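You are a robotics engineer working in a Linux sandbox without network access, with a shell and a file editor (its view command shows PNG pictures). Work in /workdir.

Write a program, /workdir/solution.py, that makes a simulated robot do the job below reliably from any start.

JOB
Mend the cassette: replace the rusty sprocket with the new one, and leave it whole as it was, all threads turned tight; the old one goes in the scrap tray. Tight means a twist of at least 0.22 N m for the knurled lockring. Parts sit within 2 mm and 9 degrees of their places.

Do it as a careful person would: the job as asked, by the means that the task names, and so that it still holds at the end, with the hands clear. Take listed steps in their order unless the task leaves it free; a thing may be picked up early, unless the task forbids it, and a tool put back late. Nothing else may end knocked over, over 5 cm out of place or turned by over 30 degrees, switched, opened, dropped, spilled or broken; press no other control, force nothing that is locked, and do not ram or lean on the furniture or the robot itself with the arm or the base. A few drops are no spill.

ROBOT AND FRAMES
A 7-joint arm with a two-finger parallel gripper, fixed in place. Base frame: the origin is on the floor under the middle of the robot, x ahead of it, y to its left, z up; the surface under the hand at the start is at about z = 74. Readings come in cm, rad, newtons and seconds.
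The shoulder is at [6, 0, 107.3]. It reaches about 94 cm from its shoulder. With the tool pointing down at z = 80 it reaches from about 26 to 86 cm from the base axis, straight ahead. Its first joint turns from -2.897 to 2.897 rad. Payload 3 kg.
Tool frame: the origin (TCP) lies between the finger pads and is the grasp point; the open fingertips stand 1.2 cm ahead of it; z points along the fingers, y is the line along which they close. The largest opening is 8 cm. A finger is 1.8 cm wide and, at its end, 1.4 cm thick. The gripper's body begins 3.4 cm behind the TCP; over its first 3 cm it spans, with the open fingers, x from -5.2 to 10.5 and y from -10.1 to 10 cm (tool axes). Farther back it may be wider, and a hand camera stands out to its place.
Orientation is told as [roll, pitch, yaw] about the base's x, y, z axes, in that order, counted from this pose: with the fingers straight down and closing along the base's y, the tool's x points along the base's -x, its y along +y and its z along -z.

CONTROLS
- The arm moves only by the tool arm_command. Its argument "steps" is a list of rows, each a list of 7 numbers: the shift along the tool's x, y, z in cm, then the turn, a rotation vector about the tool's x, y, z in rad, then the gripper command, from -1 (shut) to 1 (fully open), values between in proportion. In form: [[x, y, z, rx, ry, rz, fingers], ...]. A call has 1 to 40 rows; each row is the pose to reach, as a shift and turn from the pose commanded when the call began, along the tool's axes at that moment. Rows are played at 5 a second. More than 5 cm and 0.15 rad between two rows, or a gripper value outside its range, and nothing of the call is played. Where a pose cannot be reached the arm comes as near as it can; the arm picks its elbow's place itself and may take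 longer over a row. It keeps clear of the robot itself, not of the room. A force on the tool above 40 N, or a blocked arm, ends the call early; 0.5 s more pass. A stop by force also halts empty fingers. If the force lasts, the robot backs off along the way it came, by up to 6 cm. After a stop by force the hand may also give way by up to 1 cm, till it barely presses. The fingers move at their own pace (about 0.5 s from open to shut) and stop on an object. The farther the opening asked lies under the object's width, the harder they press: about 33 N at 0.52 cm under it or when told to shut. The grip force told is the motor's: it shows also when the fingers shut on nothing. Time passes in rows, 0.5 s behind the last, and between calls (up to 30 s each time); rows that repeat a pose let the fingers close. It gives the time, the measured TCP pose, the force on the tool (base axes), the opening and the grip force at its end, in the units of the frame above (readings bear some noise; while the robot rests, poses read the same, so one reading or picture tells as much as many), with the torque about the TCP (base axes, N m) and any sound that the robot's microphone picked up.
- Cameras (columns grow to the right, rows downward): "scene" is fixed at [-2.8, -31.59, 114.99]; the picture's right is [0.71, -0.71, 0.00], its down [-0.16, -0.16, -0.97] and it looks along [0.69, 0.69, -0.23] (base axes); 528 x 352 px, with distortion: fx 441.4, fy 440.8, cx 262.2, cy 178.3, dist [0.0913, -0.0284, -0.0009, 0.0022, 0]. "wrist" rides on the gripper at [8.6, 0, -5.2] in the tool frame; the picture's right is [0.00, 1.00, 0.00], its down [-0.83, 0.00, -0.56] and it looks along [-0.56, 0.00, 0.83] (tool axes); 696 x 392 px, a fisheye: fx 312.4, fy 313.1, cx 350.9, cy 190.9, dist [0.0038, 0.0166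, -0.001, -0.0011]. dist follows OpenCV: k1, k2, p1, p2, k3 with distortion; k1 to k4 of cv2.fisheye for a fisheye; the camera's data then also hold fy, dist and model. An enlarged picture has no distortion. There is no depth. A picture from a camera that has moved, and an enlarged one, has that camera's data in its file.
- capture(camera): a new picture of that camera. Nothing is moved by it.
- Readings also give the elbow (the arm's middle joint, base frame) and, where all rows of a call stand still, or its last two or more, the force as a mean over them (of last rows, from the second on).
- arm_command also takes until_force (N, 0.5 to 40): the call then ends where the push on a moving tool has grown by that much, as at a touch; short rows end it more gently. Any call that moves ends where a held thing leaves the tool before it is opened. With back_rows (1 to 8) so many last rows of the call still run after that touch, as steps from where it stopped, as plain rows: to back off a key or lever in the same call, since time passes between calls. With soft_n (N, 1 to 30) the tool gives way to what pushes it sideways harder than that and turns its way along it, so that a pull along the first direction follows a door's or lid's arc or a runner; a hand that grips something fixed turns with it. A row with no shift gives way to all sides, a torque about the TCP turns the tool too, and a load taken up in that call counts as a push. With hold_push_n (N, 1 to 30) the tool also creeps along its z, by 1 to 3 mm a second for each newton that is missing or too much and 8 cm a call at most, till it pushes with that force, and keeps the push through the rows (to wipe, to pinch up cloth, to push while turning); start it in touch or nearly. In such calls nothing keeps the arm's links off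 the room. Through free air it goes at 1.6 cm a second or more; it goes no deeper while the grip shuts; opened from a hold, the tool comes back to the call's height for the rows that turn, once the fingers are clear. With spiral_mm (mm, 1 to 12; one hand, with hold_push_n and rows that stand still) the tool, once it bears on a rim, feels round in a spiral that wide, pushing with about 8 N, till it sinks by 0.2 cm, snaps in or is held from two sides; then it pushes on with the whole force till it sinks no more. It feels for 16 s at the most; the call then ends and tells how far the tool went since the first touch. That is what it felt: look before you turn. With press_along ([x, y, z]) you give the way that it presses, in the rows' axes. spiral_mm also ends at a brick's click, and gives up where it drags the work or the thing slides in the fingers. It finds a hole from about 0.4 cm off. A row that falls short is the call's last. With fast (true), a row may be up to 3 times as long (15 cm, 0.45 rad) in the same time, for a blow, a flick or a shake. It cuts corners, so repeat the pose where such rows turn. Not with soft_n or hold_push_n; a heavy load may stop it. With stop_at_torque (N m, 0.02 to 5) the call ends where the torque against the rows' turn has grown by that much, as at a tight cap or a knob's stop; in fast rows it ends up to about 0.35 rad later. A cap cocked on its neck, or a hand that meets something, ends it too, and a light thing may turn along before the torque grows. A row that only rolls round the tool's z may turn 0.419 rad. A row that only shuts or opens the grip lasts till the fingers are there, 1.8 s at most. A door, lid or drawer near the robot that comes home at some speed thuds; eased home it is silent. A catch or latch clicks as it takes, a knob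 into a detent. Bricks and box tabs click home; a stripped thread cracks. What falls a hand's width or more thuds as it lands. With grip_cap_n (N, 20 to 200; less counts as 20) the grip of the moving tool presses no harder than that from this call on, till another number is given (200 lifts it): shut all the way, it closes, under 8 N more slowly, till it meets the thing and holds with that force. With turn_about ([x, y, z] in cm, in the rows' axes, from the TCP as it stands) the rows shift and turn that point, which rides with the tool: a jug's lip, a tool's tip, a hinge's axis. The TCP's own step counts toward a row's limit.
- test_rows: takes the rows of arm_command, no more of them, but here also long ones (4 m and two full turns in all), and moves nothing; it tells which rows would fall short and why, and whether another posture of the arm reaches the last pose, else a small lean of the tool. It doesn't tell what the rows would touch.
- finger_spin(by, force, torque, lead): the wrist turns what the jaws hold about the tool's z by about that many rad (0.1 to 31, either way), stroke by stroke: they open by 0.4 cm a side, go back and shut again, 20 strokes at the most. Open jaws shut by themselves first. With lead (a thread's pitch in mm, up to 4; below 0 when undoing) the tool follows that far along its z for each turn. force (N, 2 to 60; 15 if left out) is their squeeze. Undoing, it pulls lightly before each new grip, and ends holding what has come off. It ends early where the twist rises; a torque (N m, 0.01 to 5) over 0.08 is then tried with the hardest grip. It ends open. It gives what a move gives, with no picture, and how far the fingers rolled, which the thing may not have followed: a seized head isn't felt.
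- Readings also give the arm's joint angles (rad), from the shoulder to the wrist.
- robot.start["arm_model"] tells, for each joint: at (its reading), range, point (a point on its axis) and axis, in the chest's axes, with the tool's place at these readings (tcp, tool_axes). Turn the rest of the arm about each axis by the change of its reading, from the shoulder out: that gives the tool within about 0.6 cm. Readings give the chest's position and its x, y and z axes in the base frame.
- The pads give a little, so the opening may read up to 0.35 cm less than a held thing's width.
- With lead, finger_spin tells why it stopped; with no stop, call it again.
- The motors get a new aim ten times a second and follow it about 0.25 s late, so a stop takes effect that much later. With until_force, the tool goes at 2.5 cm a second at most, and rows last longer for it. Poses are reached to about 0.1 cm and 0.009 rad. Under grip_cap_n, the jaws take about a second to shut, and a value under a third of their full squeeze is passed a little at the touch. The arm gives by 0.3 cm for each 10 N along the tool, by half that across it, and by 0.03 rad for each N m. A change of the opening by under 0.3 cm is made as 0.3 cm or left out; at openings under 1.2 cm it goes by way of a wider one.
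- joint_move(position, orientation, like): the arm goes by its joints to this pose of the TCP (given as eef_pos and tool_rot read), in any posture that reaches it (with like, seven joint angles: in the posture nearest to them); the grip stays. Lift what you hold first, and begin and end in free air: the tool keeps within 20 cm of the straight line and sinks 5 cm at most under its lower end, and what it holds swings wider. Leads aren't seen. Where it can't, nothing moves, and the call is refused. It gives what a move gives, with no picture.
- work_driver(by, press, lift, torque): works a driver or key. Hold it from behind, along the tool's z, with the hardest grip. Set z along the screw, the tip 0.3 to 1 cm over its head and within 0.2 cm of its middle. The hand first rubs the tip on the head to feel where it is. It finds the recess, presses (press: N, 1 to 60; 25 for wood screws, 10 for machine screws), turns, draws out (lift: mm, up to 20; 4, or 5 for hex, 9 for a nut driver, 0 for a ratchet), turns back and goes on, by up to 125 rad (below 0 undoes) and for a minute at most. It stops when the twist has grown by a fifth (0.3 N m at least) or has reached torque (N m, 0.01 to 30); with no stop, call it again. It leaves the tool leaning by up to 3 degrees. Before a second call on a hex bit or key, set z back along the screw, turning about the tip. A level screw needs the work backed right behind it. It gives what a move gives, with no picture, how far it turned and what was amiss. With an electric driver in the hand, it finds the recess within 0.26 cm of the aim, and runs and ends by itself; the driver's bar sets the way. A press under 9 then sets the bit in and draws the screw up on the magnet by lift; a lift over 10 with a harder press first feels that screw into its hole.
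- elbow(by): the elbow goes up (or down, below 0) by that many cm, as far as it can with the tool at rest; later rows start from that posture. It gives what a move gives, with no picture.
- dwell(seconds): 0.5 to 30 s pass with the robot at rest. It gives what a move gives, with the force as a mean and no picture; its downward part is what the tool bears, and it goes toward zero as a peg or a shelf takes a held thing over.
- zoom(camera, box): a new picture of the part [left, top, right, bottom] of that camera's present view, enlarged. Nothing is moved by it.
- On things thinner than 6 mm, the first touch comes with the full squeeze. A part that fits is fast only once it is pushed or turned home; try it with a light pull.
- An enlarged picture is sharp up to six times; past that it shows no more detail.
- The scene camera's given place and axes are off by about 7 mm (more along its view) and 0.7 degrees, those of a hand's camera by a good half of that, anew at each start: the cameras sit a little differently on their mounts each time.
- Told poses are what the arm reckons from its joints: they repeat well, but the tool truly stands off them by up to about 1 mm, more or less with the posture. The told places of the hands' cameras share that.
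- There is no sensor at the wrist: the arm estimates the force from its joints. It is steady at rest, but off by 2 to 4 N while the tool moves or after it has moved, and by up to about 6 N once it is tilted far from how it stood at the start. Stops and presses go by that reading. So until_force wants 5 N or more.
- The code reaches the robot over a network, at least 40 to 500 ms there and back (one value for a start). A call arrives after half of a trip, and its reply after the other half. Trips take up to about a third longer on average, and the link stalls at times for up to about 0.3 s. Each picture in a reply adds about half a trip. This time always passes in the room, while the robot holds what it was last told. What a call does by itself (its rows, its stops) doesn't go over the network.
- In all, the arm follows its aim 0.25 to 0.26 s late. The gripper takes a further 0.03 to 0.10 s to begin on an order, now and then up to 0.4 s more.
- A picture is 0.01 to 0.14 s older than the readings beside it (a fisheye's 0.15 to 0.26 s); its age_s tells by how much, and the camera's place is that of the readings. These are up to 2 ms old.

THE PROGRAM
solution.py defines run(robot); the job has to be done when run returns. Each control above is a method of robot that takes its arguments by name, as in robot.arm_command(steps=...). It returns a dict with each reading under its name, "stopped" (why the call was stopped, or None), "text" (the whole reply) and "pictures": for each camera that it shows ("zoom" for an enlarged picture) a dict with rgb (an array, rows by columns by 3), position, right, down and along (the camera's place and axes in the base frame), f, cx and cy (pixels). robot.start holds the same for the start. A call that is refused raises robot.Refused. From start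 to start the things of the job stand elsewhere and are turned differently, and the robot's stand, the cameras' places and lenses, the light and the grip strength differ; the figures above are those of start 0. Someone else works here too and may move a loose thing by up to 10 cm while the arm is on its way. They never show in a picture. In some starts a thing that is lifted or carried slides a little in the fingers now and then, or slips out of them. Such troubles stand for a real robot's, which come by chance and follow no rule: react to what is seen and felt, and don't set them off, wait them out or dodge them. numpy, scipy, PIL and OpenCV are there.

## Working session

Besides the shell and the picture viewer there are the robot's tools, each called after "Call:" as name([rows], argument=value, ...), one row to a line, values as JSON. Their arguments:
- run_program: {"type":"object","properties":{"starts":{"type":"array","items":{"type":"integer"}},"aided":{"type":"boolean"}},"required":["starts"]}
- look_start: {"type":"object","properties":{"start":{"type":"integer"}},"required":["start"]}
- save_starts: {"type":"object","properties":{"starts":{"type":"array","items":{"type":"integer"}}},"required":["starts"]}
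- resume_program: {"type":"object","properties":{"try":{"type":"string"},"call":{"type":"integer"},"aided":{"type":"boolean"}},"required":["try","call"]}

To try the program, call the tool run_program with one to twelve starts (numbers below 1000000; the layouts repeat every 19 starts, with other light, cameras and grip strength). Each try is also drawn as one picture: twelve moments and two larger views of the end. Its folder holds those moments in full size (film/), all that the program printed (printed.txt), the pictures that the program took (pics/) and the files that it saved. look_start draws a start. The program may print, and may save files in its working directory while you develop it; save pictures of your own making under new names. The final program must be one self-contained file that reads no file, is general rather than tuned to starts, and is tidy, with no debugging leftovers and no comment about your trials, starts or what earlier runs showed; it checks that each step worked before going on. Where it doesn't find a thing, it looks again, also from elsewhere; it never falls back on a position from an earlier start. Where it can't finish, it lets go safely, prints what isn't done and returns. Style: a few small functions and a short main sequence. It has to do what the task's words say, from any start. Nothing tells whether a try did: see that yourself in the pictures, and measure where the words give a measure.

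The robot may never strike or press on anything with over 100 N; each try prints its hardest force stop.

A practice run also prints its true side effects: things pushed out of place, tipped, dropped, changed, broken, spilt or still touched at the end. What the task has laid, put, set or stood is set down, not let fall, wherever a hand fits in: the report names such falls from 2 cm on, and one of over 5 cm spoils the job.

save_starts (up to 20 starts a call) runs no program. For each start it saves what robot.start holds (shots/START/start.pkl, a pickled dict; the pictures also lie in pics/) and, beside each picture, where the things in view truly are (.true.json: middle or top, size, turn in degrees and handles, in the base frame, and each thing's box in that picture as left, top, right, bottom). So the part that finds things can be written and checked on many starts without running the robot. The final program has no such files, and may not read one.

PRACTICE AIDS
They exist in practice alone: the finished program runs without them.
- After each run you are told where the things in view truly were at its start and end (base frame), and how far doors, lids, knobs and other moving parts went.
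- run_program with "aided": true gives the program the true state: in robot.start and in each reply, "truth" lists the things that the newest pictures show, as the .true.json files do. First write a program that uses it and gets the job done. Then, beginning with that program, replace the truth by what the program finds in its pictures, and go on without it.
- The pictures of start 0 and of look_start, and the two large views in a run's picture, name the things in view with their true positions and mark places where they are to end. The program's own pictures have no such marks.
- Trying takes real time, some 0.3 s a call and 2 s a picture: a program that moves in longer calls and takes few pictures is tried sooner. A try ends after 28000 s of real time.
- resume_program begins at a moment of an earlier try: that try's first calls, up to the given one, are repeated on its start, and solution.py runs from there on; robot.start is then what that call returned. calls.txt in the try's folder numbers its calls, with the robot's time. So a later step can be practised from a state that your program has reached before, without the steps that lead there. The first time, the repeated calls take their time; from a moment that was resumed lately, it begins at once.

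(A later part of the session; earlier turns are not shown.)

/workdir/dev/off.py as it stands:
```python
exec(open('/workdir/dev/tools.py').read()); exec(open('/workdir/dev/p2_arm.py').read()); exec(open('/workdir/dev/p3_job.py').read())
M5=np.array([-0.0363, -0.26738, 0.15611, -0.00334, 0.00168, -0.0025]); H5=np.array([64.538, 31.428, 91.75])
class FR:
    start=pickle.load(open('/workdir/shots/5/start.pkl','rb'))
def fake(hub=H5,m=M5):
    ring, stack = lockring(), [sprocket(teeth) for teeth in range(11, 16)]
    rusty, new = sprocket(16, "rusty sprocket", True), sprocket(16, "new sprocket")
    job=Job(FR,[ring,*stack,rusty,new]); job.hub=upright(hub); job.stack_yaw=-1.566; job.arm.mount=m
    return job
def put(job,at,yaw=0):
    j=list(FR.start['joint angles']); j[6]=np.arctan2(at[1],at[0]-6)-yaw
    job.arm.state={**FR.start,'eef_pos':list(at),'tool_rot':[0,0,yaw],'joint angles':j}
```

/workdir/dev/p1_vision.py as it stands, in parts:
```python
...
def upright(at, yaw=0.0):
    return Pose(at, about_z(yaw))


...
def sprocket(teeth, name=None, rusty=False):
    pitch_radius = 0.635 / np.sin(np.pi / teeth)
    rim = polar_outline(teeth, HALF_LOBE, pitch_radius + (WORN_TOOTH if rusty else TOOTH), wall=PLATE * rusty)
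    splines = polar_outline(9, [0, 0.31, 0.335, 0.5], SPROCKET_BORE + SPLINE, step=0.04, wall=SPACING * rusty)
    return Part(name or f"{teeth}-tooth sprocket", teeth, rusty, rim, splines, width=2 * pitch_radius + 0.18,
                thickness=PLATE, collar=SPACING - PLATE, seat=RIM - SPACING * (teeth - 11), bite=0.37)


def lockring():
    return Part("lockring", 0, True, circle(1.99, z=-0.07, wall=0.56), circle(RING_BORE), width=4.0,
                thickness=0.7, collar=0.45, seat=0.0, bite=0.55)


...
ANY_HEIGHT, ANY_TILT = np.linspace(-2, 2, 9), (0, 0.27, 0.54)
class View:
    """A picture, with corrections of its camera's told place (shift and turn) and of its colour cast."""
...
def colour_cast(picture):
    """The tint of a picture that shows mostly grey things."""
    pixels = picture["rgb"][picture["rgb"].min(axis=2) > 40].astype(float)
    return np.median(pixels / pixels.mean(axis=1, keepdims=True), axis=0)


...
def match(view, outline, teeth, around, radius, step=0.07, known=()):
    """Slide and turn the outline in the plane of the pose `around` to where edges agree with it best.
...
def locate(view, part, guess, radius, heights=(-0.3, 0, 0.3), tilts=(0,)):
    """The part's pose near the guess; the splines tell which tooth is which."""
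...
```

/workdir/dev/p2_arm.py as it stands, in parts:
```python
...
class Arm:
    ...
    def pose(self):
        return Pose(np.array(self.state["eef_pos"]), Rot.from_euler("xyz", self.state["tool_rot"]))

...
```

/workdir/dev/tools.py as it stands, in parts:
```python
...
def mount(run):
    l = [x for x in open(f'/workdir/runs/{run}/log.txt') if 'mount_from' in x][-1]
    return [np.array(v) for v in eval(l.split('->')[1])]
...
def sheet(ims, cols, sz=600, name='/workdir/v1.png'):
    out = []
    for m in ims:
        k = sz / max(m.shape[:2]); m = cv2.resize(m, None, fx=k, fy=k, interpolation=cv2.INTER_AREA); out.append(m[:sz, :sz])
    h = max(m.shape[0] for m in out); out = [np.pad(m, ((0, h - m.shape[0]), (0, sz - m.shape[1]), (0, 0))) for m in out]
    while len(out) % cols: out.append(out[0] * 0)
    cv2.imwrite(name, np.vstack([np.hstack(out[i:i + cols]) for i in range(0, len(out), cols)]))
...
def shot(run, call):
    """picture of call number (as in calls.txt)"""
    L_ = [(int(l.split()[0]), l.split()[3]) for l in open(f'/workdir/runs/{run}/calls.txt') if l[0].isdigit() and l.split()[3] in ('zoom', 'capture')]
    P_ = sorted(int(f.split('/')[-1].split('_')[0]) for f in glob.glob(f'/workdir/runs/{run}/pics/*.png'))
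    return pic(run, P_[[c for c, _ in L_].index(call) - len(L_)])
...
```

Call:
run_program(starts=[38,59,12,13,14,15])

```text
start 38: the program ran to its end; ended at 975 s after 348 calls; force stops 0; side effects: none; picture: runs/032_start38/film.png
truly, at the start (base frame, cm): new sprocket middle [70.6, 14.4, 76.4], turned -90.0 degrees; fifteen tooth sprocket middle [64.6, 31.4, 88.9], turned -90.0 degrees; fourteen tooth sprocket middle [64.6, 31.4, 89.4], turned -90.0 degrees; thirteen tooth sprocket middle [64.6, 31.4, 89.8], turned -90.0 degrees; twelve tooth sprocket middle [64.6, 31.4, 90.3], turned -90.0 degrees; eleven tooth sprocket middle [64.6, 31.4, 90.8], turned -90.0 degrees; knurled lockring middle [64.6, 31.4, 91.2], turned -90.0 degrees; rusty sprocket middle [64.6, 31.4, 88.4], turned -90.0 degrees; scrap tray top [57.6, 7.4, 75.8], turned 90.0 degrees
truly, at the end (base frame, cm): new sprocket middle [64.6, 31.4, 88.4], turned -90.0 degrees; fifteen tooth sprocket middle [64.6, 31.4, 88.9], turned -89.0 degrees; fourteen tooth sprocket middle [64.6, 31.4, 89.4], turned -90.0 degrees; thirteen tooth sprocket middle [64.6, 31.4, 89.8], turned -90.0 degrees; twelve tooth sprocket middle [64.6, 31.4, 90.3], turned -89.0 degrees; eleven tooth sprocket middle [64.6, 31.4, 90.8], turned -90.0 degrees; knurled lockring middle [64.6, 31.4, 91.2], turned 78.0 degrees; rusty sprocket middle [57.6, 7.3, 76.0], turned -101.0 degrees; scrap tray top [57.6, 7.4, 75.8], turned 90.0 degrees; scrap tray middle [57.6, 7.4, 76.8], turned -90.0 degrees; rear hub in its axle vice middle [64.6, 31.4, 83.7], turned -90.0 degrees; cassette work board middle [64.6, 31.4, 75.1], turned -90.0 degrees
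slide_on, 14-tooth sprocket: the fingers met something beside the 14-tooth sprocket
slide_on, 14-tooth sprocket: the 14-tooth sprocket does not sit well in the fingers
 [348, 975.0]

start 59: the program ran to its end; ended at 1305 s after 472 calls; force stops 0; side effects: none; picture: runs/032_start59/film.png
truly, at the start (base frame, cm): new sprocket middle [75.6, 4.4, 76.4], turned -90.0 degrees; fifteen tooth sprocket middle [69.6, 21.4, 88.9], turned -90.0 degrees; fourteen tooth sprocket middle [69.6, 21.4, 89.4], turned -90.0 degrees; thirteen tooth sprocket middle [69.6, 21.4, 89.8], turned -90.0 degrees; twelve tooth sprocket middle [69.6, 21.4, 90.3], turned -90.0 degrees; eleven tooth sprocket middle [69.6, 21.4, 90.8], turned -90.0 degrees; knurled lockring middle [69.6, 21.4, 91.2], turned -90.0 degrees; rusty sprocket middle [69.6, 21.4, 88.4], turned -90.0 degrees; scrap tray top [62.6, -2.6, 75.8], turned 90.0 degrees
truly, at the end (base frame, cm): new sprocket middle [69.6, 21.4, 88.4], turned -89.0 degrees; fifteen tooth sprocket middle [69.6, 21.5, 88.9], turned 151.0 degrees; fourteen tooth sprocket middle [69.6, 21.5, 89.4], turned -89.0 degrees; thirteen tooth sprocket middle [69.6, 21.5, 89.8], turned -89.0 degrees; twelve tooth sprocket middle [69.6, 21.4, 90.3], turned -89.0 degrees; eleven tooth sprocket middle [69.6, 21.5, 90.8], turned -89.0 degrees; knurled lockring middle [69.6, 21.4, 91.2], turned 69.0 degrees; rusty sprocket middle [62.7, -2.6, 76.0], turned -100.0 degrees; scrap tray top [62.6, -2.6, 75.8], turned 90.0 degrees; scrap tray middle [62.6, -2.6, 76.8], turned -90.0 degrees; rear hub in its axle vice middle [69.6, 21.4, 83.7], turned -90.0 degrees; cassette work board middle [69.6, 21.4, 75.1], turned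 -90.0 degrees
lay_aside, 13-tooth sprocket: stopped in row 5: the held thing left the tool; the commanded pose is now the measured one
lay_aside, 15-tooth sprocket: the rusty sprocket comes along with it
slide_on, 15-tooth sprocket: stopped in row 6: the held thing left the tool; the commanded pose is now the measured one
slide_on, 15-tooth sprocket: the 15-tooth sprocket does not sit well in the fingers
slide_on, 15-tooth sprocket: stopped in row 6: the held thing left the tool; the commanded pose is now the [472, 1305.2]

start 12: the program ran to its end; ended at 1039 s after 403 calls; force stops 0; side effects: none; picture: runs/032_start12/film.png
truly, at the start (base frame, cm): new sprocket middle [75.6, 9.4, 76.4], turned -90.0 degrees; fifteen tooth sprocket middle [69.6, 26.4, 88.9], turned -90.0 degrees; fourteen tooth sprocket middle [69.6, 26.4, 89.4], turned -90.0 degrees; thirteen tooth sprocket middle [69.6, 26.4, 89.8], turned -90.0 degrees; twelve tooth sprocket middle [69.6, 26.4, 90.3], turned -90.0 degrees; eleven tooth sprocket middle [69.6, 26.4, 90.8], turned -90.0 degrees; knurled lockring middle [69.6, 26.4, 91.2], turned -90.0 degrees; rusty sprocket middle [69.6, 26.4, 88.4], turned -90.0 degrees; scrap tray top [62.6, 2.4, 75.8], turned 90.0 degrees; scrap tray middle [62.6, 2.4, 76.8], turned -90.0 degrees
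truly, at the end (base frame, cm): new sprocket middle [69.6, 26.4, 88.4], turned -90.0 degrees; fifteen tooth sprocket middle [69.6, 26.5, 88.9], turned -90.0 degrees; fourteen tooth sprocket middle [69.6, 26.4, 89.4], turned -90.0 degrees; thirteen tooth sprocket middle [69.6, 26.4, 89.8], turned -90.0 degrees; twelve tooth sprocket middle [69.5, 26.4, 90.3], turned -90.0 degrees; eleven tooth sprocket middle [69.6, 26.4, 90.8], turned -90.0 degrees; knurled lockring middle [69.6, 26.4, 91.2], turned 79.0 degrees; rusty sprocket middle [62.6, 2.4, 76.0], turned -101.0 degrees; scrap tray top [62.6, 2.4, 75.8], turned 90.0 degrees; scrap tray middle [62.6, 2.4, 76.8], turned -90.0 degrees; rear hub in its axle vice middle [69.6, 26.4, 83.7], turned -90.0 degrees; cassette work board middle [69.6, 26.4, 75.1], turned -90.0 degrees
lay_aside, 13-tooth sprocket: the 14-tooth sprocket comes along with it
slide_on, 15-tooth sprocket: the 15-tooth sprocket does not sit well in the fingers
slide_on, 14-tooth sprocket: the 14-tooth sprocket does not sit well in the fingers
slide_on, 13-tooth sprocket: the 13-tooth sprocket does not sit well in the fingers
 [403, 1039.1]

start 13: the program ran to its end; ended at 970 s after 400 calls; force stops 0; side effects: none; picture: runs/032_start13/film.png
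truly, at the start (base frame, cm): new sprocket middle [70.6, 14.4, 76.4], turned -90.0 degrees; fifteen tooth sprocket middle [64.6, 31.4, 88.9], turned -90.0 degrees; fourteen tooth sprocket middle [64.6, 31.4, 89.4], turned -90.0 degrees; thirteen tooth sprocket middle [64.6, 31.4, 89.8], turned -90.0 degrees; twelve tooth sprocket middle [64.6, 31.4, 90.3], turned -90.0 degrees; eleven tooth sprocket middle [64.6, 31.4, 90.8], turned -90.0 degrees; knurled lockring middle [64.6, 31.4, 91.2], turned -90.0 degrees; rusty sprocket middle [64.6, 31.4, 88.4], turned -90.0 degrees; scrap tray top [57.6, 7.4, 75.8], turned 90.0 degrees; scrap tray middle [57.6, 7.4, 76.8], turned -90.0 degrees
truly, at the end (base frame, cm): new sprocket middle [64.6, 31.4, 88.4], turned -90.0 degrees; fifteen tooth sprocket middle [64.6, 31.4, 88.9], turned -90.0 degrees; fourteen tooth sprocket middle [64.6, 31.4, 89.4], turned -90.0 degrees; thirteen tooth sprocket middle [64.6, 31.4, 89.8], turned -90.0 degrees; twelve tooth sprocket middle [64.6, 31.4, 90.3], turned -90.0 degrees; eleven tooth sprocket middle [64.6, 31.4, 90.8], turned -90.0 degrees; knurled lockring middle [64.6, 31.4, 91.2], turned 74.0 degrees; rusty sprocket middle [57.7, 7.3, 76.0], turned -100.0 degrees; scrap tray top [57.6, 7.4, 75.8], turned 90.0 degrees; scrap tray middle [57.6, 7.4, 76.8], turned -90.0 degrees; rear hub in its axle vice middle [64.6, 31.4, 83.7], turned -90.0 degrees; cassette work board middle [64.6, 31.4, 75.1], turned -90.0 degrees
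lay_aside, 13-tooth sprocket: stopped in row 10: the held thing left the tool; the commanded pose is now the measured one
lay_aside, 15-tooth sprocket: the rusty sprocket comes along with it
lay_aside, 15-tooth sprocket: stopped in row 1: the held thing left the tool; the commanded pose is now the measured one
slide_on, 14-tooth sprocket: the 14-tooth sprocket does not sit well in the fingers
slide_on, 14-tooth sprocket: stopped in row 5: the held thing left the tool; the commanded pose is now t [400, 969.9]

start 14: the program ran to its end; ended at 887 s after 347 calls; force stops 1, the hardest at 40 N; side effects: none; picture: runs/032_start14/film.png
truly, at the start (base frame, cm): new sprocket middle [70.6, 14.4, 76.4], turned -90.0 degrees; fifteen tooth sprocket middle [64.6, 31.4, 88.9], turned -90.0 degrees; fourteen tooth sprocket middle [64.6, 31.4, 89.4], turned -90.0 degrees; thirteen tooth sprocket middle [64.6, 31.4, 89.8], turned -90.0 degrees; twelve tooth sprocket middle [64.6, 31.4, 90.3], turned -90.0 degrees; eleven tooth sprocket middle [64.6, 31.4, 90.8], turned -90.0 degrees; knurled lockring middle [64.6, 31.4, 91.2], turned -90.0 degrees; rusty sprocket middle [64.6, 31.4, 88.4], turned -90.0 degrees; scrap tray top [57.6, 7.4, 75.8], turned 90.0 degrees
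truly, at the end (base frame, cm): new sprocket middle [64.6, 31.4, 88.4], turned -89.0 degrees; fifteen tooth sprocket middle [64.6, 31.4, 88.9], turned -89.0 degrees; fourteen tooth sprocket middle [64.6, 31.4, 89.4], turned -90.0 degrees; thirteen tooth sprocket middle [64.6, 31.4, 89.8], turned -90.0 degrees; twelve tooth sprocket middle [64.6, 31.4, 90.3], turned -89.0 degrees; eleven tooth sprocket middle [64.6, 31.4, 90.8], turned -90.0 degrees; knurled lockring middle [64.6, 31.4, 91.2], turned 75.0 degrees; rusty sprocket middle [57.6, 7.4, 76.0], turned -101.0 degrees; scrap tray top [57.6, 7.4, 75.8], turned 90.0 degrees; scrap tray middle [57.6, 7.4, 76.8], turned -90.0 degrees; rear hub in its axle vice middle [64.6, 31.4, 83.7], turned -90.0 degrees; cassette work board middle [64.6, 31.4, 75.1], turned -90.0 degrees
slide_on, 13-tooth sprocket: the fingers missed the 13-tooth sprocket
 [347, 887.4]

start 15: the program ran to its end; ended at 861 s after 343 calls; force stops 0; side effects: none; picture: runs/032_start15/film.png
truly, at the start (base frame, cm): new sprocket middle [70.6, 14.4, 76.4], turned -90.0 degrees; fifteen tooth sprocket middle [64.6, 31.4, 88.9], turned -90.0 degrees; fourteen tooth sprocket middle [64.6, 31.4, 89.4], turned -90.0 degrees; thirteen tooth sprocket middle [64.6, 31.4, 89.8], turned -90.0 degrees; twelve tooth sprocket middle [64.6, 31.4, 90.3], turned -90.0 degrees; eleven tooth sprocket middle [64.6, 31.4, 90.8], turned -90.0 degrees; knurled lockring middle [64.6, 31.4, 91.2], turned -90.0 degrees; rusty sprocket middle [64.6, 31.4, 88.4], turned -90.0 degrees; scrap tray top [57.6, 7.4, 75.8], turned 90.0 degrees; rear hub in its axle vice middle [64.6, 31.4, 83.7], turned -90.0 degrees; scrap tray middle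 [57.6, 7.4, 76.8], turned -90.0 degrees
truly, at the end (base frame, cm): new sprocket middle [64.6, 31.4, 88.4], turned -90.0 degrees; fifteen tooth sprocket middle [64.6, 31.4, 88.9], turned -90.0 degrees; fourteen tooth sprocket middle [64.6, 31.4, 89.4], turned -90.0 degrees; thirteen tooth sprocket middle [64.6, 31.4, 89.8], turned -90.0 degrees; twelve tooth sprocket middle [64.6, 31.4, 90.3], turned -90.0 degrees; eleven tooth sprocket middle [64.6, 31.4, 90.8], turned -89.0 degrees; knurled lockring middle [64.6, 31.4, 91.2], turned 77.0 degrees; rusty sprocket middle [57.8, 7.4, 76.0], turned -99.0 degrees; scrap tray top [57.6, 7.4, 75.8], turned 90.0 degrees; scrap tray middle [57.6, 7.4, 76.8], turned -90.0 degrees; rear hub in its axle vice middle [64.6, 31.4, 83.7], turned -90.0 degrees; cassette work board middle [64.6, 31.4, 75.1], turned -90.0 degrees
slide_on, 14-tooth sprocket: the 14-tooth sprocket does not sit well in the fingers
 [343, 860.7]
```

```bash
cd /workdir/dev; mkdir -p old4; cp p1_vision.py p2_arm.py p3_job.py old4/; cat > gr.py <<'E'
import sys,re,numpy as np
for run in sys.argv[1:]:
    o=[];pose=None
    for l in open(f'/workdir/runs/{run}/log.txt'):
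        m=re.search(r'^\s*(\d+) .* grip (\S\S\S).*<(\[.*\]) y(\S+) t(\S+)',l) if '->' not in l else None
        if m: n,nm,pose=m[1],m[2].strip('-'),np.array(eval(m[3]))
        m=re.search(r' grip -> <(\[.*\]) y(\S+) t(\S+)',l)
        if m:
            off=np.linalg.norm((np.array(eval(m[1]))-pose)[:2])
            o.append(f'{nm}' if pose[2]>85 else f'{nm}@{n}(y{float(m[2]):.0f}'+(f' t{float(m[3]):.0f}' if float(m[3])>2 else '')+(' WALL' if off>1.2 else '')+')')
        if '!!' in l: o.append('!'+l.split()[0]+':'+next((k for k in ('left the','sit well','missed','beside','along','sight','force') if k in l),l.split(': ')[-1][:40]))
    print(run,*o)
E
python3 gr.py 032_start{38,59,12,13,14,15}
```

```text
032_start38 loc 11 12 13 14 15 rus new@158(y-70) 15@182(y50) !210:beside 14@216(y1) !225:sit well 14@237(y20) 13@257(y-20) 12@279(y-20) 11@300(y20) loc@321(y-20)
032_start59 loc 11 12 13 !89:left the 13@96(y10 t5) 14 15 !138:along 15 rus new@191(y-70) 15@215(y50) !221:left the 15@226(y68) !237:sit well !239:left the !247:beside !255:beside !263:beside !273:beside !281:beside 15@287(y-33 t11 WALL) !295:sit well 15@309(y52) 14@330(y-20) !339:sit well 14@349(y-20) 13@373(y-18) 12@397(y-22) 11@421(y20) loc@447(y-20)
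032_start12 loc 11 12 13 !88:along 13 14 15 rus new@176(y50) 15@200(y70) !211:sit well 15@224(y70) 14@251(y-19) !260:sit well 14@270(y-20) 13@292(y-20) !304:sit well 13@314(y-20) 12@334(y-20) 11@354(y20) loc@378(y-20)
032_start13 loc 11 12 13 !93:left the 13@97(y-21) 14 15 !139:along 15 !152:left the 15 rus new@199(y50) 15@222(y50) 14@244(y20) !255:sit well !256:left the 14@260(y8 t10) !270:sit well 14@280(y20) 13@302(y-20) 12@326(y-21) 11@350(y20) loc@371(y-20)
032_start14 loc 11 12 13 14 15 rus new@163(y-70) 15@187(y49) 14@211(y-20) !243:missed 13@259(y-2) 12@277(y-20) 11@297(y20) loc@320(y-20)
032_start15 loc 11 12 13 14 15 rus new@164(y-70) 15@188(y49) 14@208(y-21) !217:sit well 14@227(y-20) 13@251(y-20) 12@277(y-20) 11@298(y20) loc@318(y-20)
```

```bash
cd /workdir/dev; cat > rg.sh <<'E'
#!/bin/bash
awk -v a=$2 -v b=$3 '$1+0>=a && $1+0<=b' /workdir/runs/$1/log.txt | sed 's/stops so far: [0-9]*, the hardest at [0-9]* N *|* *//; s/stopped in row \([0-9]*\): the force on the tool changed by as much as was asked/TOUCH\1/; s/-tooth sprocket/T/; s/until_force/uf/; s/  */ /g; s/^ *\([0-9]*\) [0-9.]*/\1/; s/\[-\?0\.0\(0[0-9]\)\?, -\?0\.0\(0[0-9]\)\?, /[/; s/, /,/g' | cut -c1-${4:-130}
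E
chmod +x rg.sh; ./rg.sh 032_start15 207 217; ./rg.sh 032_start15 227 238 | grep -v -E "locate|recog"; echo; ./rg.sh 032_start12 199 211 | grep -v recog
```

```text
207 . 28 {'uf': 12} [52.5,48.04,83.21] [0.002] F[0.1,-2.5,-3.1] Tz0.13 op4.1 g0.1 
208 locate -> <[52.44,48.06,75.89] y-100.9 t0.2 s0.98> 14- like 0.98
208 locate -> <[52.43,48.06,75.9] y-100.9 t0.3 s0.98> 14- flipped like 0.68
208 recognise -> <[52.44,48.06,75.89] y-100.9 t0.2 s0.98>
208 grip 14T <[52.44,48.06,75.89] y-100.9 t0.2 s0.98>
209 . 5 [52.41,48.03,95.8] [0.002] F[0.7,-1.8,-2.8] Tz-0.01 op6.8 g0.0 
210 . 3 [52.44,48.13,95.81] [-0.368] F[0.7,-2.6,-1.1] Tz0.07 op6.8 g0.0 
211 . 38 {'uf': 12} [52.46,48.06,78.2] [-0.365] F[-0.2,-1.2,-1.0] Tz-0.03 op6.8 g0.1 
212 . 5 {'uf': 8} [52.42,48.08,76.75] [-0.365] F[-1.7,-1.3,-0.4] Tz0.09 op6.8 g0.0 
213 . 2 [52.42,48.07,76.72] [-0.365] F[-1.6,-0.9,-0.9] Tz0.1 op5.71 g42.1 
213 grip -> <[52.44,48.06,76.72] y-20.9 t0.2 s0.00>
214 . 7 [52.41,48.06,95.84] [-0.365] F[-2.6,0.2,-1.3] Tz0.12 op5.71 g42.2 
215 . 9 [64.59,31.5,98.7] [-0.168] F[-1.4,0.0,-2.3] Tz0.0 op5.71 g41.5 
216 see_hub -> <[64.61,31.44,91.78] y0.3 t0.0 s0.69>
217 locate -> <[64.51,31.54,97.88] y-89.5 t1.8 s0.45> 14- like 0.53
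217 locate -> <[64.55,31.54,97.82] y-89.6 t2.2 s0.45> 14- flipped like 0.42
217 !! Retry in see_held: the 14T does not sit well in the fingers
217 empty_hand 14T
217 park 14T
227 grip 14T <[52.44,48.05,75.89] y-80.0 t0.2 s0.98>
228 . 5 [52.43,48.18,95.79] [-0.007] F[-0.1,-0.5,-2.5] Tz0.07 op6.82 g0.1 
229 . 3 [52.43,48.01,95.76] [-0.011,0.0,-0.344] F[-0.6,-1.3,-2.0] Tz0.09 op6.82 g0.1 
230 . 38 {'uf': 12} [52.48,48.07,78.26] [-0.347] F[-0.4,0.2,-0.4] Tz0.04 op6.82 g0.1 
231 . 6 {'uf': 8} [52.45,48.09,76.71] [-0.347] F[-0.4,-1.2,0.3] Tz0.06 op6.82 g0.0 
232 . 2 [52.43,48.11,76.7] [-0.349] F[-1.3,-1.5,0.1] Tz0.02 op5.71 g41.9 
232 grip -> <[52.44,48.05,76.72] y-20.0 t0.2 s0.00>
233 . 7 [52.55,48.08,95.82] [-0.349] F[-1.5,-1.2,-2.9] Tz0.05 op5.71 g42.3 
234 . 9 [64.56,31.41,98.71] [-0.515] F[-2.1,-0.5,-1.8] Tz0.07 op5.71 g42.3 
235 see_hub -> <[64.59,31.43,91.78] y0.0 t0.0 s0.74>
236 see_held -> <[-0.05,-0.02,-0.75] y-59.7 t0.3 s0.00>
237 . 9 [64.68,31.4,92.57] [-0.523] F[-1.5,-0.5,-2.5] Tz0.06 op5.71 g42.2 
238 see_held -> <[-0.03,0.04,-0.77] y-59.8 t0.3 s0.00>

199 . 27 {'uf': 12} [64.17,13.62,83.26] [0.522] F[-0.5,0.8,-0.3] Tz0.05 op4.11 g0.1 
200 locate -> <[64.21,13.53,75.89] y-9.9 t0.2 s0.93> 15- like 0.95
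200 locate -> <[64.21,13.53,75.88] y-9.9 t0.1 s0.93> 15- flipped like 0.64
200 grip 15T <[64.21,13.53,75.89] y-9.9 t0.2 s0.93>
201 . 5 [64.21,13.67,95.7] [0.522] F[0.3,2.2,0.4] Tz-0.05 op7.21 g0.0 
202 . 6 [64.28,13.57,95.81] [1.229] F[0.2,0.0,-0.2] Tz-0.26 op7.21 g0.1 
203 . 38 {'uf': 12} [64.14,13.48,78.21] [1.226] F[-0.3,-1.6,1.2] Tz0.08 op7.21 g0.2 
204 . 5 {'uf': 8} [64.19,13.6,76.69] [0.003,0.011,1.216] F[0.2,0.0,0.1] Tz0.15 op7.21 g0.1 
205 . 1 [64.27,13.47,76.72] [1.225] F[1.1,0.4,-0.5] Tz-0.02 op7.21 g0.1 
206 . 1 [64.16,13.53,76.75] [1.225] F[0.9,0.2,-1.1] Tz-0.19 op7.21 g0.0 
207 . 2 [64.16,13.54,76.74] [1.225] F[1.2,0.1,-1.1] Tz-0.17 op6.12 g27.9 
207 grip -> <[64.22,13.54,76.72] y70.1 t0.2 s0.00>
208 . 7 [64.11,13.56,95.84] [1.225] F[-1.0,0.1,0.6] Tz-0.22 op6.12 g28.4 
209 . 12 [69.63,26.41,98.72] [-0.168] F[1.3,-1.0,-0.5] Tz-0.09 op6.12 g28.1 
210 see_hub -> <[69.56,26.43,91.77] y1.3 t0.0 s0.67>
211 locate -> <[69.65,26.41,97.86] y-89.6 t0.7 s0.45> 15- like 0.66
211 locate -> <[69.59,26.42,97.83] y-89.6 t1.7 s0.45> 15- flipped like 0.43
211 !! Retry in see_held: the 15T does not sit well in the fingers
211 empty_hand 15T
211 park 15T
```

```bash
cd /workdir/dev; cat > t10.py <<'E'
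exec(open('tools.py').read())
ims=[shot(r,n)['rgb'][...,::-1] for r,n in (('032_start15',208),('032_start15',217),('032_start12',200),('032_start12',211),('032_start12',304),('032_start15',164))]
sheet(ims,3,520)
E
python3 t10.py
```

```text
(no output)
```

View /workdir/v1.png

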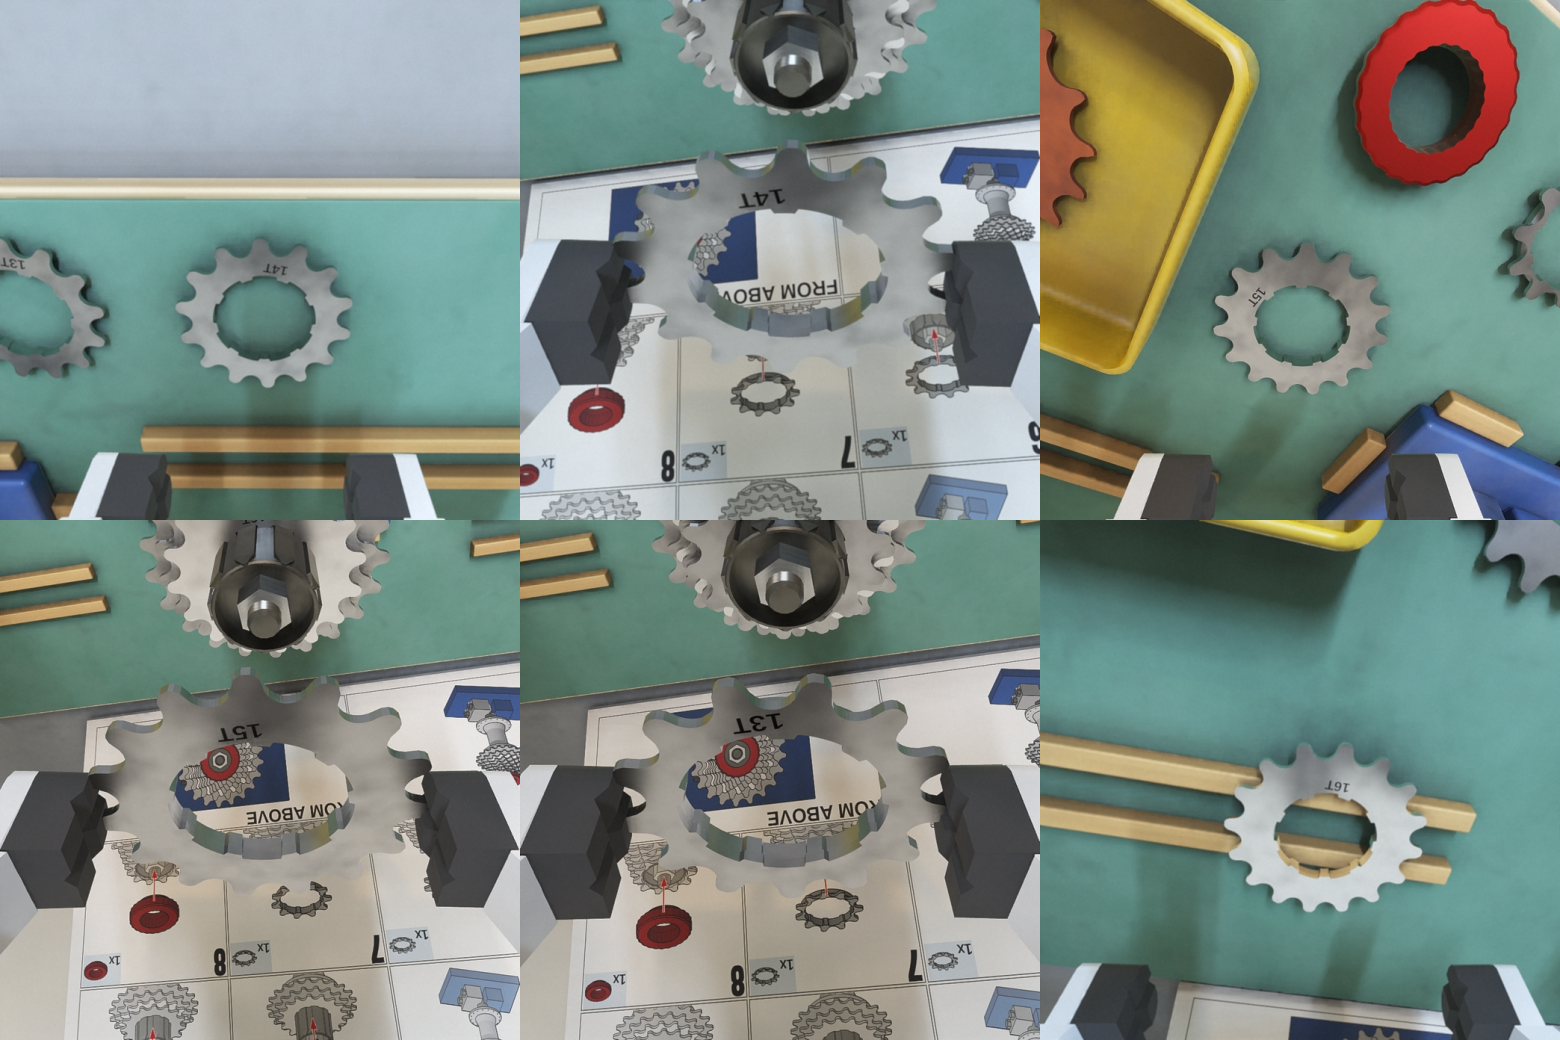

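```bash
cd /workdir/dev; ./rg.sh 032_start38 205 210 | grep -v -E "locate|recog"; echo; ./rg.sh 032_start14 236 262 150| grep -v -E "locate|match"; echo; ./rg.sh 032_start59 221 296 | grep -E "grip |!!|TOUCH|left the|see_held" | grep -v "Retry in grip"
```

```text
205 . 27 {'uf': 12} [52.37,48.44,83.3] [-0.005] F[0.9,1.6,1.0] Tz0.13 op4.12 g0.0 
206 grip 14T <[52.35,48.44,75.9] y-99.9 t0.1 s0.99>
207 . 5 [52.38,48.37,95.78] [-0.005] F[-0.2,0.6,0.1] Tz-0.03 op6.83 g0.0 
208 . 3 [52.31,48.48,95.74] [-0.346] F[0.8,0.6,0.8] Tz-0.02 op6.83 g0.0 
209 . 38 {'uf': 12} [52.42,48.39,78.25] [-0.349] F[-0.1,1.3,1.9] Tz0.12 op6.83 g0.0 
210 . 6 {'uf': 8} [52.39,48.51,77.04] [-0.347] F[-1.9,-0.5,6.9] Tz0.1 op6.78 g0.1 
210 !! Retry in grip: the fingers met something beside the 14T
210 empty_hand 14T

236 . 5 [52.18,40.11,95.85] [0.003] F[-0.2,-1.1,-2.8] Tz-0.23 op6.42 g0.1 
237 . 3 [52.28,39.98,95.85] [-0.372] F[-0.6,-1.2,-1.0] Tz-0.05 op6.42 g0.1 
238 . 38 {'uf': 12} [52.28,39.93,78.27] [-0.368] F[-0.6,-0.7,1.1] Tz0.08 op6.42 g0.1 
239 . 5 {'uf': 8} [52.31,39.95,76.97] [-0.358] F[-1.0,-3.6,4.3] Tz0.04 op6.39 g0.1 
240 . 1 [52.29,40.0,76.96] [-0.368] F[-2.3,-3.7,8.3] Tz0.02 op6.37 g0.1 
241 . 2 [52.19,39.93,76.71] [-0.368] F[-0.9,-1.3,-0.8] Tz-0.14 op2.81 g0.0 stopped in row 1: the force on the tool passed its limit at 40 N (the readi
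242 . 2 [52.21,39.94,76.69] [-0.368] F[-0.8,-1.4,-1.0] Tz-0.14 op3.5 g0.0 
243 . 3 [52.26,39.93,79.67] [-0.368] F[-0.5,-0.8,-2.2] Tz-0.15 op3.5 g0.0 
243 !! Retry in grip: the fingers missed the 13T
243 empty_hand 13T
244 . 2 [52.27,39.95,79.65] [-0.368] F[-0.5,-1.0,-1.8] Tz-0.15 op3.5 g0.0 
245 . 3 [52.25,39.94,82.66] [-0.368] F[-0.8,-0.7,-2.4] Tz-0.07 op3.5 g0.1 
245 slide_on 13T
245 see_lying 13T <[52.25,39.98,75.95] y-101.0 t0.1 s0.98>
246 . 5 [52.28,39.78,95.86] [-0.37] F[-0.6,-1.1,-2.2] Tz-0.05 op3.5 g0.0 
247 . 5 [52.24,40.04,95.86] [-1.061] F[-0.5,-0.6,-0.7] Tz-0.04 op3.5 g0.1 
248 . 28 {'uf': 12} [52.31,39.95,83.3] [-1.068] F[-1.3,-1.2,0.6] Tz0.08 op3.5 g0.1 
250 . 5 [52.17,39.91,95.8] [-1.068] F[0.5,-0.4,-1.8] Tz-0.11 op3.5 g0.0 
251 . 10 [59.26,40.02,98.87] [0.0] F[-2.2,-0.6,-1.2] Tz-0.18 op3.5 g0.1 
253 . 18 [48.13,45.64,98.82] [2.203] F[0.6,-1.2,-1.5] Tz-0.14 op3.5 g0.1 
255 . 18 [52.58,31.54,95.87] [0.002] F[-2.0,0.4,0.2] Tz-0.15 op3.5 g0.1 
256 see_lying 13T <[54.07,46.87,75.96] y-100.6 t0.0 s0.66>
257 . 6 [54.06,46.85,95.69] [-0.01,0.002,-0.009] F[-0.3,-1.5,-0.8] Tz0.02 op3.5 g0.0 
258 . 27 {'uf': 12} [54.08,46.91,83.36] [-0.016] F[-0.8,-1.3,1.2] Tz0.16 op3.5 g0.2 
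259 recognise -> <[54.13,46.93,75.95] y-102.0 t0.1 s0.99>
259 grip 13T <[54.13,46.93,75.95] y-102.0 t0.1 s0.99>
260 . 13 {'uf': 12} [54.15,46.95,78.28] [-0.032] F[-1.7,-0.2,1.2] Tz0.11 op6.39 g0.2 
261 . 5 {'uf': 8} [54.17,46.96,76.76] [-0.032] F[-0.9,-1.4,1.3] Tz0.07 op6.39 g0.0 
262 . 2 [54.17,46.95,76.76] [-0.037] F[-1.3,-1.1,0.5] Tz0.08 op5.34 g28.8 
262 grip -> <[54.13,46.93,76.78] y-2.0 t0.1 s0.00>

221 . 7 [64.04,8.82,90.74] [0.876] F[0.6,-0.4,-1.4] Tz-0.04 op0.0 g30.9 stopped in row 6: the held thing left the tool
221 !! Retry in slide_on: stopped in row 6: the held thing left the tool; the commanded pose is now the measured one
226 grip 15T <[63.02,9.52,76.06] y-11.5 t0.3 s0.89>
231 grip -> <[63.01,9.52,76.89] y68.5 t0.3 s0.00>
235 see_held -> <[0.02,-0.05,-0.81] y-80.2 t0.3 s0.00>
237 !! Retry in see_held: the 15T does not sit well in the fingers
239 . 7 [57.59,21.51,95.94] [0.0] F[-0.5,-0.9,0.3] Tz-0.03 op0.0 g30.2 heard: thud | stopped in row 6: the held thing left the too
239 !! Retry in park: stopped in row 6: the held thing left the tool; the commanded pose is now the measured one
243 grip 15T <[58.02,23.4,76.46] y26.4 t11.2 s0.96>
247 . 5 {'uf': 8} [58.02,23.45,77.22] [-0.571] F[0.7,-0.3,2.8] Tz0.05 op7.24 g0.0 TOUCH5
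253 grip 15T <[58.02,23.4,76.42] y26.4 t11.2 s0.94>
255 . 5 {'uf': 8} [58.01,23.41,77.29] [0.11] F[0.1,0.0,1.3] Tz0.05 op7.24 g0.0 TOUCH5
261 grip 15T <[58.01,23.4,76.46] y26.4 t11.3 s0.91>
263 . 5 {'uf': 8} [58.01,23.43,77.23] [-0.578] F[0.7,0.4,0.0] Tz0.09 op7.24 g0.0 TOUCH5
269 grip 15T <[58.03,23.43,76.47] y26.4 t11.2 s0.94>
273 . 5 {'uf': 8} [59.42,25.56,77.29] [-0.194,0.0,-0.585] F[-0.5,-0.8,2.1] Tz-0.07 op2.6 g0.2 TOUCH5
279 grip 15T <[58.03,23.4,76.44] y26.4 t11.2 s0.94>
281 . 5 {'uf': 8} [58.07,23.42,77.27] [0.119] F[0.9,-1.3,-0.4] Tz0.08 op7.18 g0.1 TOUCH5
287 grip 15T <[58.02,23.42,76.45] y26.5 t11.3 s0.90>
290 grip -> <[56.88,21.67,77.71] y-33.1 t11.3 s0.00>
295 !! Retry in see_held: the 15T does not sit well in the fingers
```

```bash
cd /workdir/dev; ./rg.sh 032_start38 211 217 | grep -E "recog"; cat > t10.py <<'E'
exec(open('tools.py').read())
ims=[shot(r,n)['rgb'][...,::-1] for r,n in (('032_start38',206),('032_start38',216),('032_start14',249),('032_start59',226),('032_start59',237),('032_start59',243))]
sheet(ims,3,480)
E
python3 t10.py; ./rg.sh 032_start59 237 237
```

```text
216 recognise -> <[53.7,51.15,75.91] y-98.6 t0.1 s0.98>
237 locate -> <[69.52,21.52,91.95] y-89.1 t1.8 s0.46> 15- like 0.57
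237 locate -> <[69.55,21.51,91.91] y-89.4 t1.7 s0.46> 15- flipped like 0.47
237 !! Retry in see_held: the 15T does not sit well in the fingers
237 empty_hand 15T
```

View /workdir/v1.png

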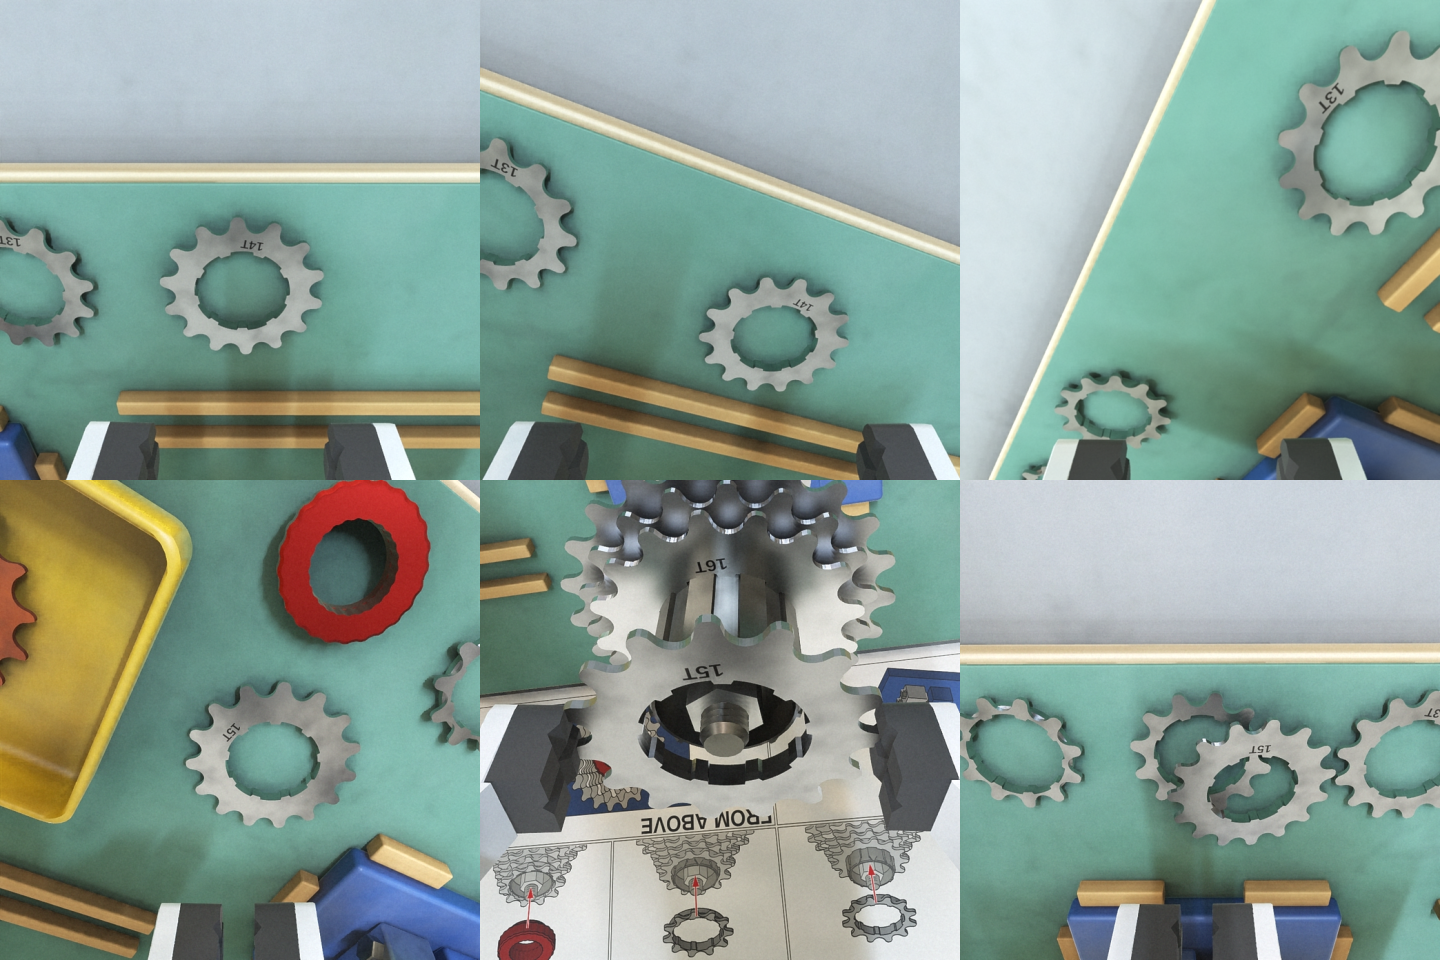

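```bash
cd /workdir/dev; cat > data.py <<'E'
exec(open('/workdir/dev/off.py').read())
from multiprocessing import Pool
def pz(l):
    m=re.search(r'<(\[.*?\]) y(\S+) t(\S+) s([-\d.]+)',l); return upright(np.array(eval(m[1])),np.radians(float(m[2]))),float(m[4])
def mk(c): return lockring() if c=='loc' else sprocket(16,c,c=='rus') if c in('rus','new') else sprocket(int(c[:2]))
def cast_of(run):
    f=glob.glob(f'/workdir/runs/{run}/pics/000_wrist.png')
    return colour_cast({'rgb':cv2.imread(f[0])[...,::-1]}) if f else 1
def looks(run):
    m=mount(run)[0]; seen=set(); cast=cast_of(run); cur=None
    for l in open(f'/workdir/runs/{run}/log.txt'):
        mm=re.match(r'\s*\d+\s+[\d.]+ (lay_aside|scrap|slide_on|screw_on|measure_hub|read_splines) (\S\S\S)',l)
        if mm: cur=mm[2] if mm[1]!='measure_hub' else None
        if 'locate ->' in l and cur:
            n=int(l.split()[0]); p,s=pz(l)
            if n in seen: continue
            seen.add(n); yield n,cur,p,s,(lambda n=n: View(shot(run,n),m,cast))
E
cat > t16.py <<'E'
exec(open('data.py').read())
def one(run):
    cv2.setNumThreads(1); T=[];Fa=[]
    for n,cur,p,s,v in looks(run):
        if s<.42 or (run=='032_start14' and 248<n<256): continue
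        v=v(); part=mk(cur); kind='held' if p.at[2]>91.7 else 'lie'
        r=locate(v,part,p,.5,(0,),(0,)); T.append((kind,cur,n,r.score,match(v,part.outline,0,r,0,0.035).score))
        if cur!='loc' and n%3==0:
            w=sprocket(part.teeth+(1 if n%2 and part.teeth<16 or part.teeth==11 else -1),rusty=cur=='rus'); r=locate(v,w,p,2,ANY_HEIGHT,(0,.27)); Fa.append((kind,cur,n,r.score,match(v,w.outline,0,r,0,0.035).score))
    return T,Fa
R=Pool(2).map(one,sys.argv[1:]); T=sum((r[0] for r in R),[]); Fa=sum((r[1] for r in R),[])
for kind in('held','lie'):
  for ring in (0,1):
    a=sorted((round(t[3],2),round(t[4],2)) for t in T if t[0]==kind and (t[1]=='loc')==ring); print(kind,ring,len(a),*[f'{x:.2f}/{y:.2f}' for x,y in a[:14]],'minmatch',min(y for x,y in a))
print('false',len(Fa),*[f'{t[3]:.2f}/{t[4]:.2f}' for t in sorted(Fa,key=lambda t:-t[3]-t[4])[:14]])
E
time python3 t16.py 032_start{38,59,12,13,14,15}
```

```text
multiprocessing.pool.RemoteTraceback: 
"""
Traceback (most recent call last):
  File "/workdir/dev/t16.py", line 7, in one
    r=locate(v,part,p,.5,(0,),(0,)); T.append((kind,cur,n,r.score,match(v,part.outline,0,r,0,0.035).score))
                                                                  ~~~~~^^^^^^^^^^^^^^^^^^^^^^^^^^^^
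  File "<string>", line 300, in match
IndexError: index 0 is out of bounds for axis 0 with size 0
"""

The above exception was the direct cause of the following exception:

Traceback (most recent call last):
  File "/workdir/dev/t16.py", line 11, in <module>
    R=Pool(2).map(one,sys.argv[1:]); T=sum((r[0] for r in R),[]); Fa=sum((r[1] for r in R),[])
IndexError: index 0 is out of bounds for axis 0 with size 0

real	0m1.341s
user	0m1.777s
sys	0m0.202s
```

```bash
cd /workdir/dev; ls; wc -l p1_vision.py p2_arm.py p3_job.py p9_log.py; cat mk.sh
```

```text
base.py
c1.py
c2.py
c3.py
data.py
e1.py
e2.py
e3.py
e4.py
e5.py
e6.py
ed.py
gr.py
lg.sh
mk.sh
mont.py
mount10.npy
mount3.npy
mount7.npy
off.py
old1
old2
old3
old4
ortho.py
p1_vision.py
p2_arm.py
p3_job.py
p9_log.py
r1.py
r2.py
r3.py
r4.py
r5.py
r6.py
rg.sh
t1.py
t10.py
t11.py
t12.py
t13.py
t14.py
t15.py
t16.py
t2.py
t3.py
t4.py
t5.py
t6.py
t7.py
t8.py
t9.py
tools.py
vis0.py
  448 p1_vision.py
   99 p2_arm.py
  441 p3_job.py
   61 p9_log.py
 1049 total
#!/bin/bash
cd /workdir/dev; cat p1_vision.py p2_arm.py p3_job.py "$@" > ../solution.py; python3 -m py_compile ../solution.py
```

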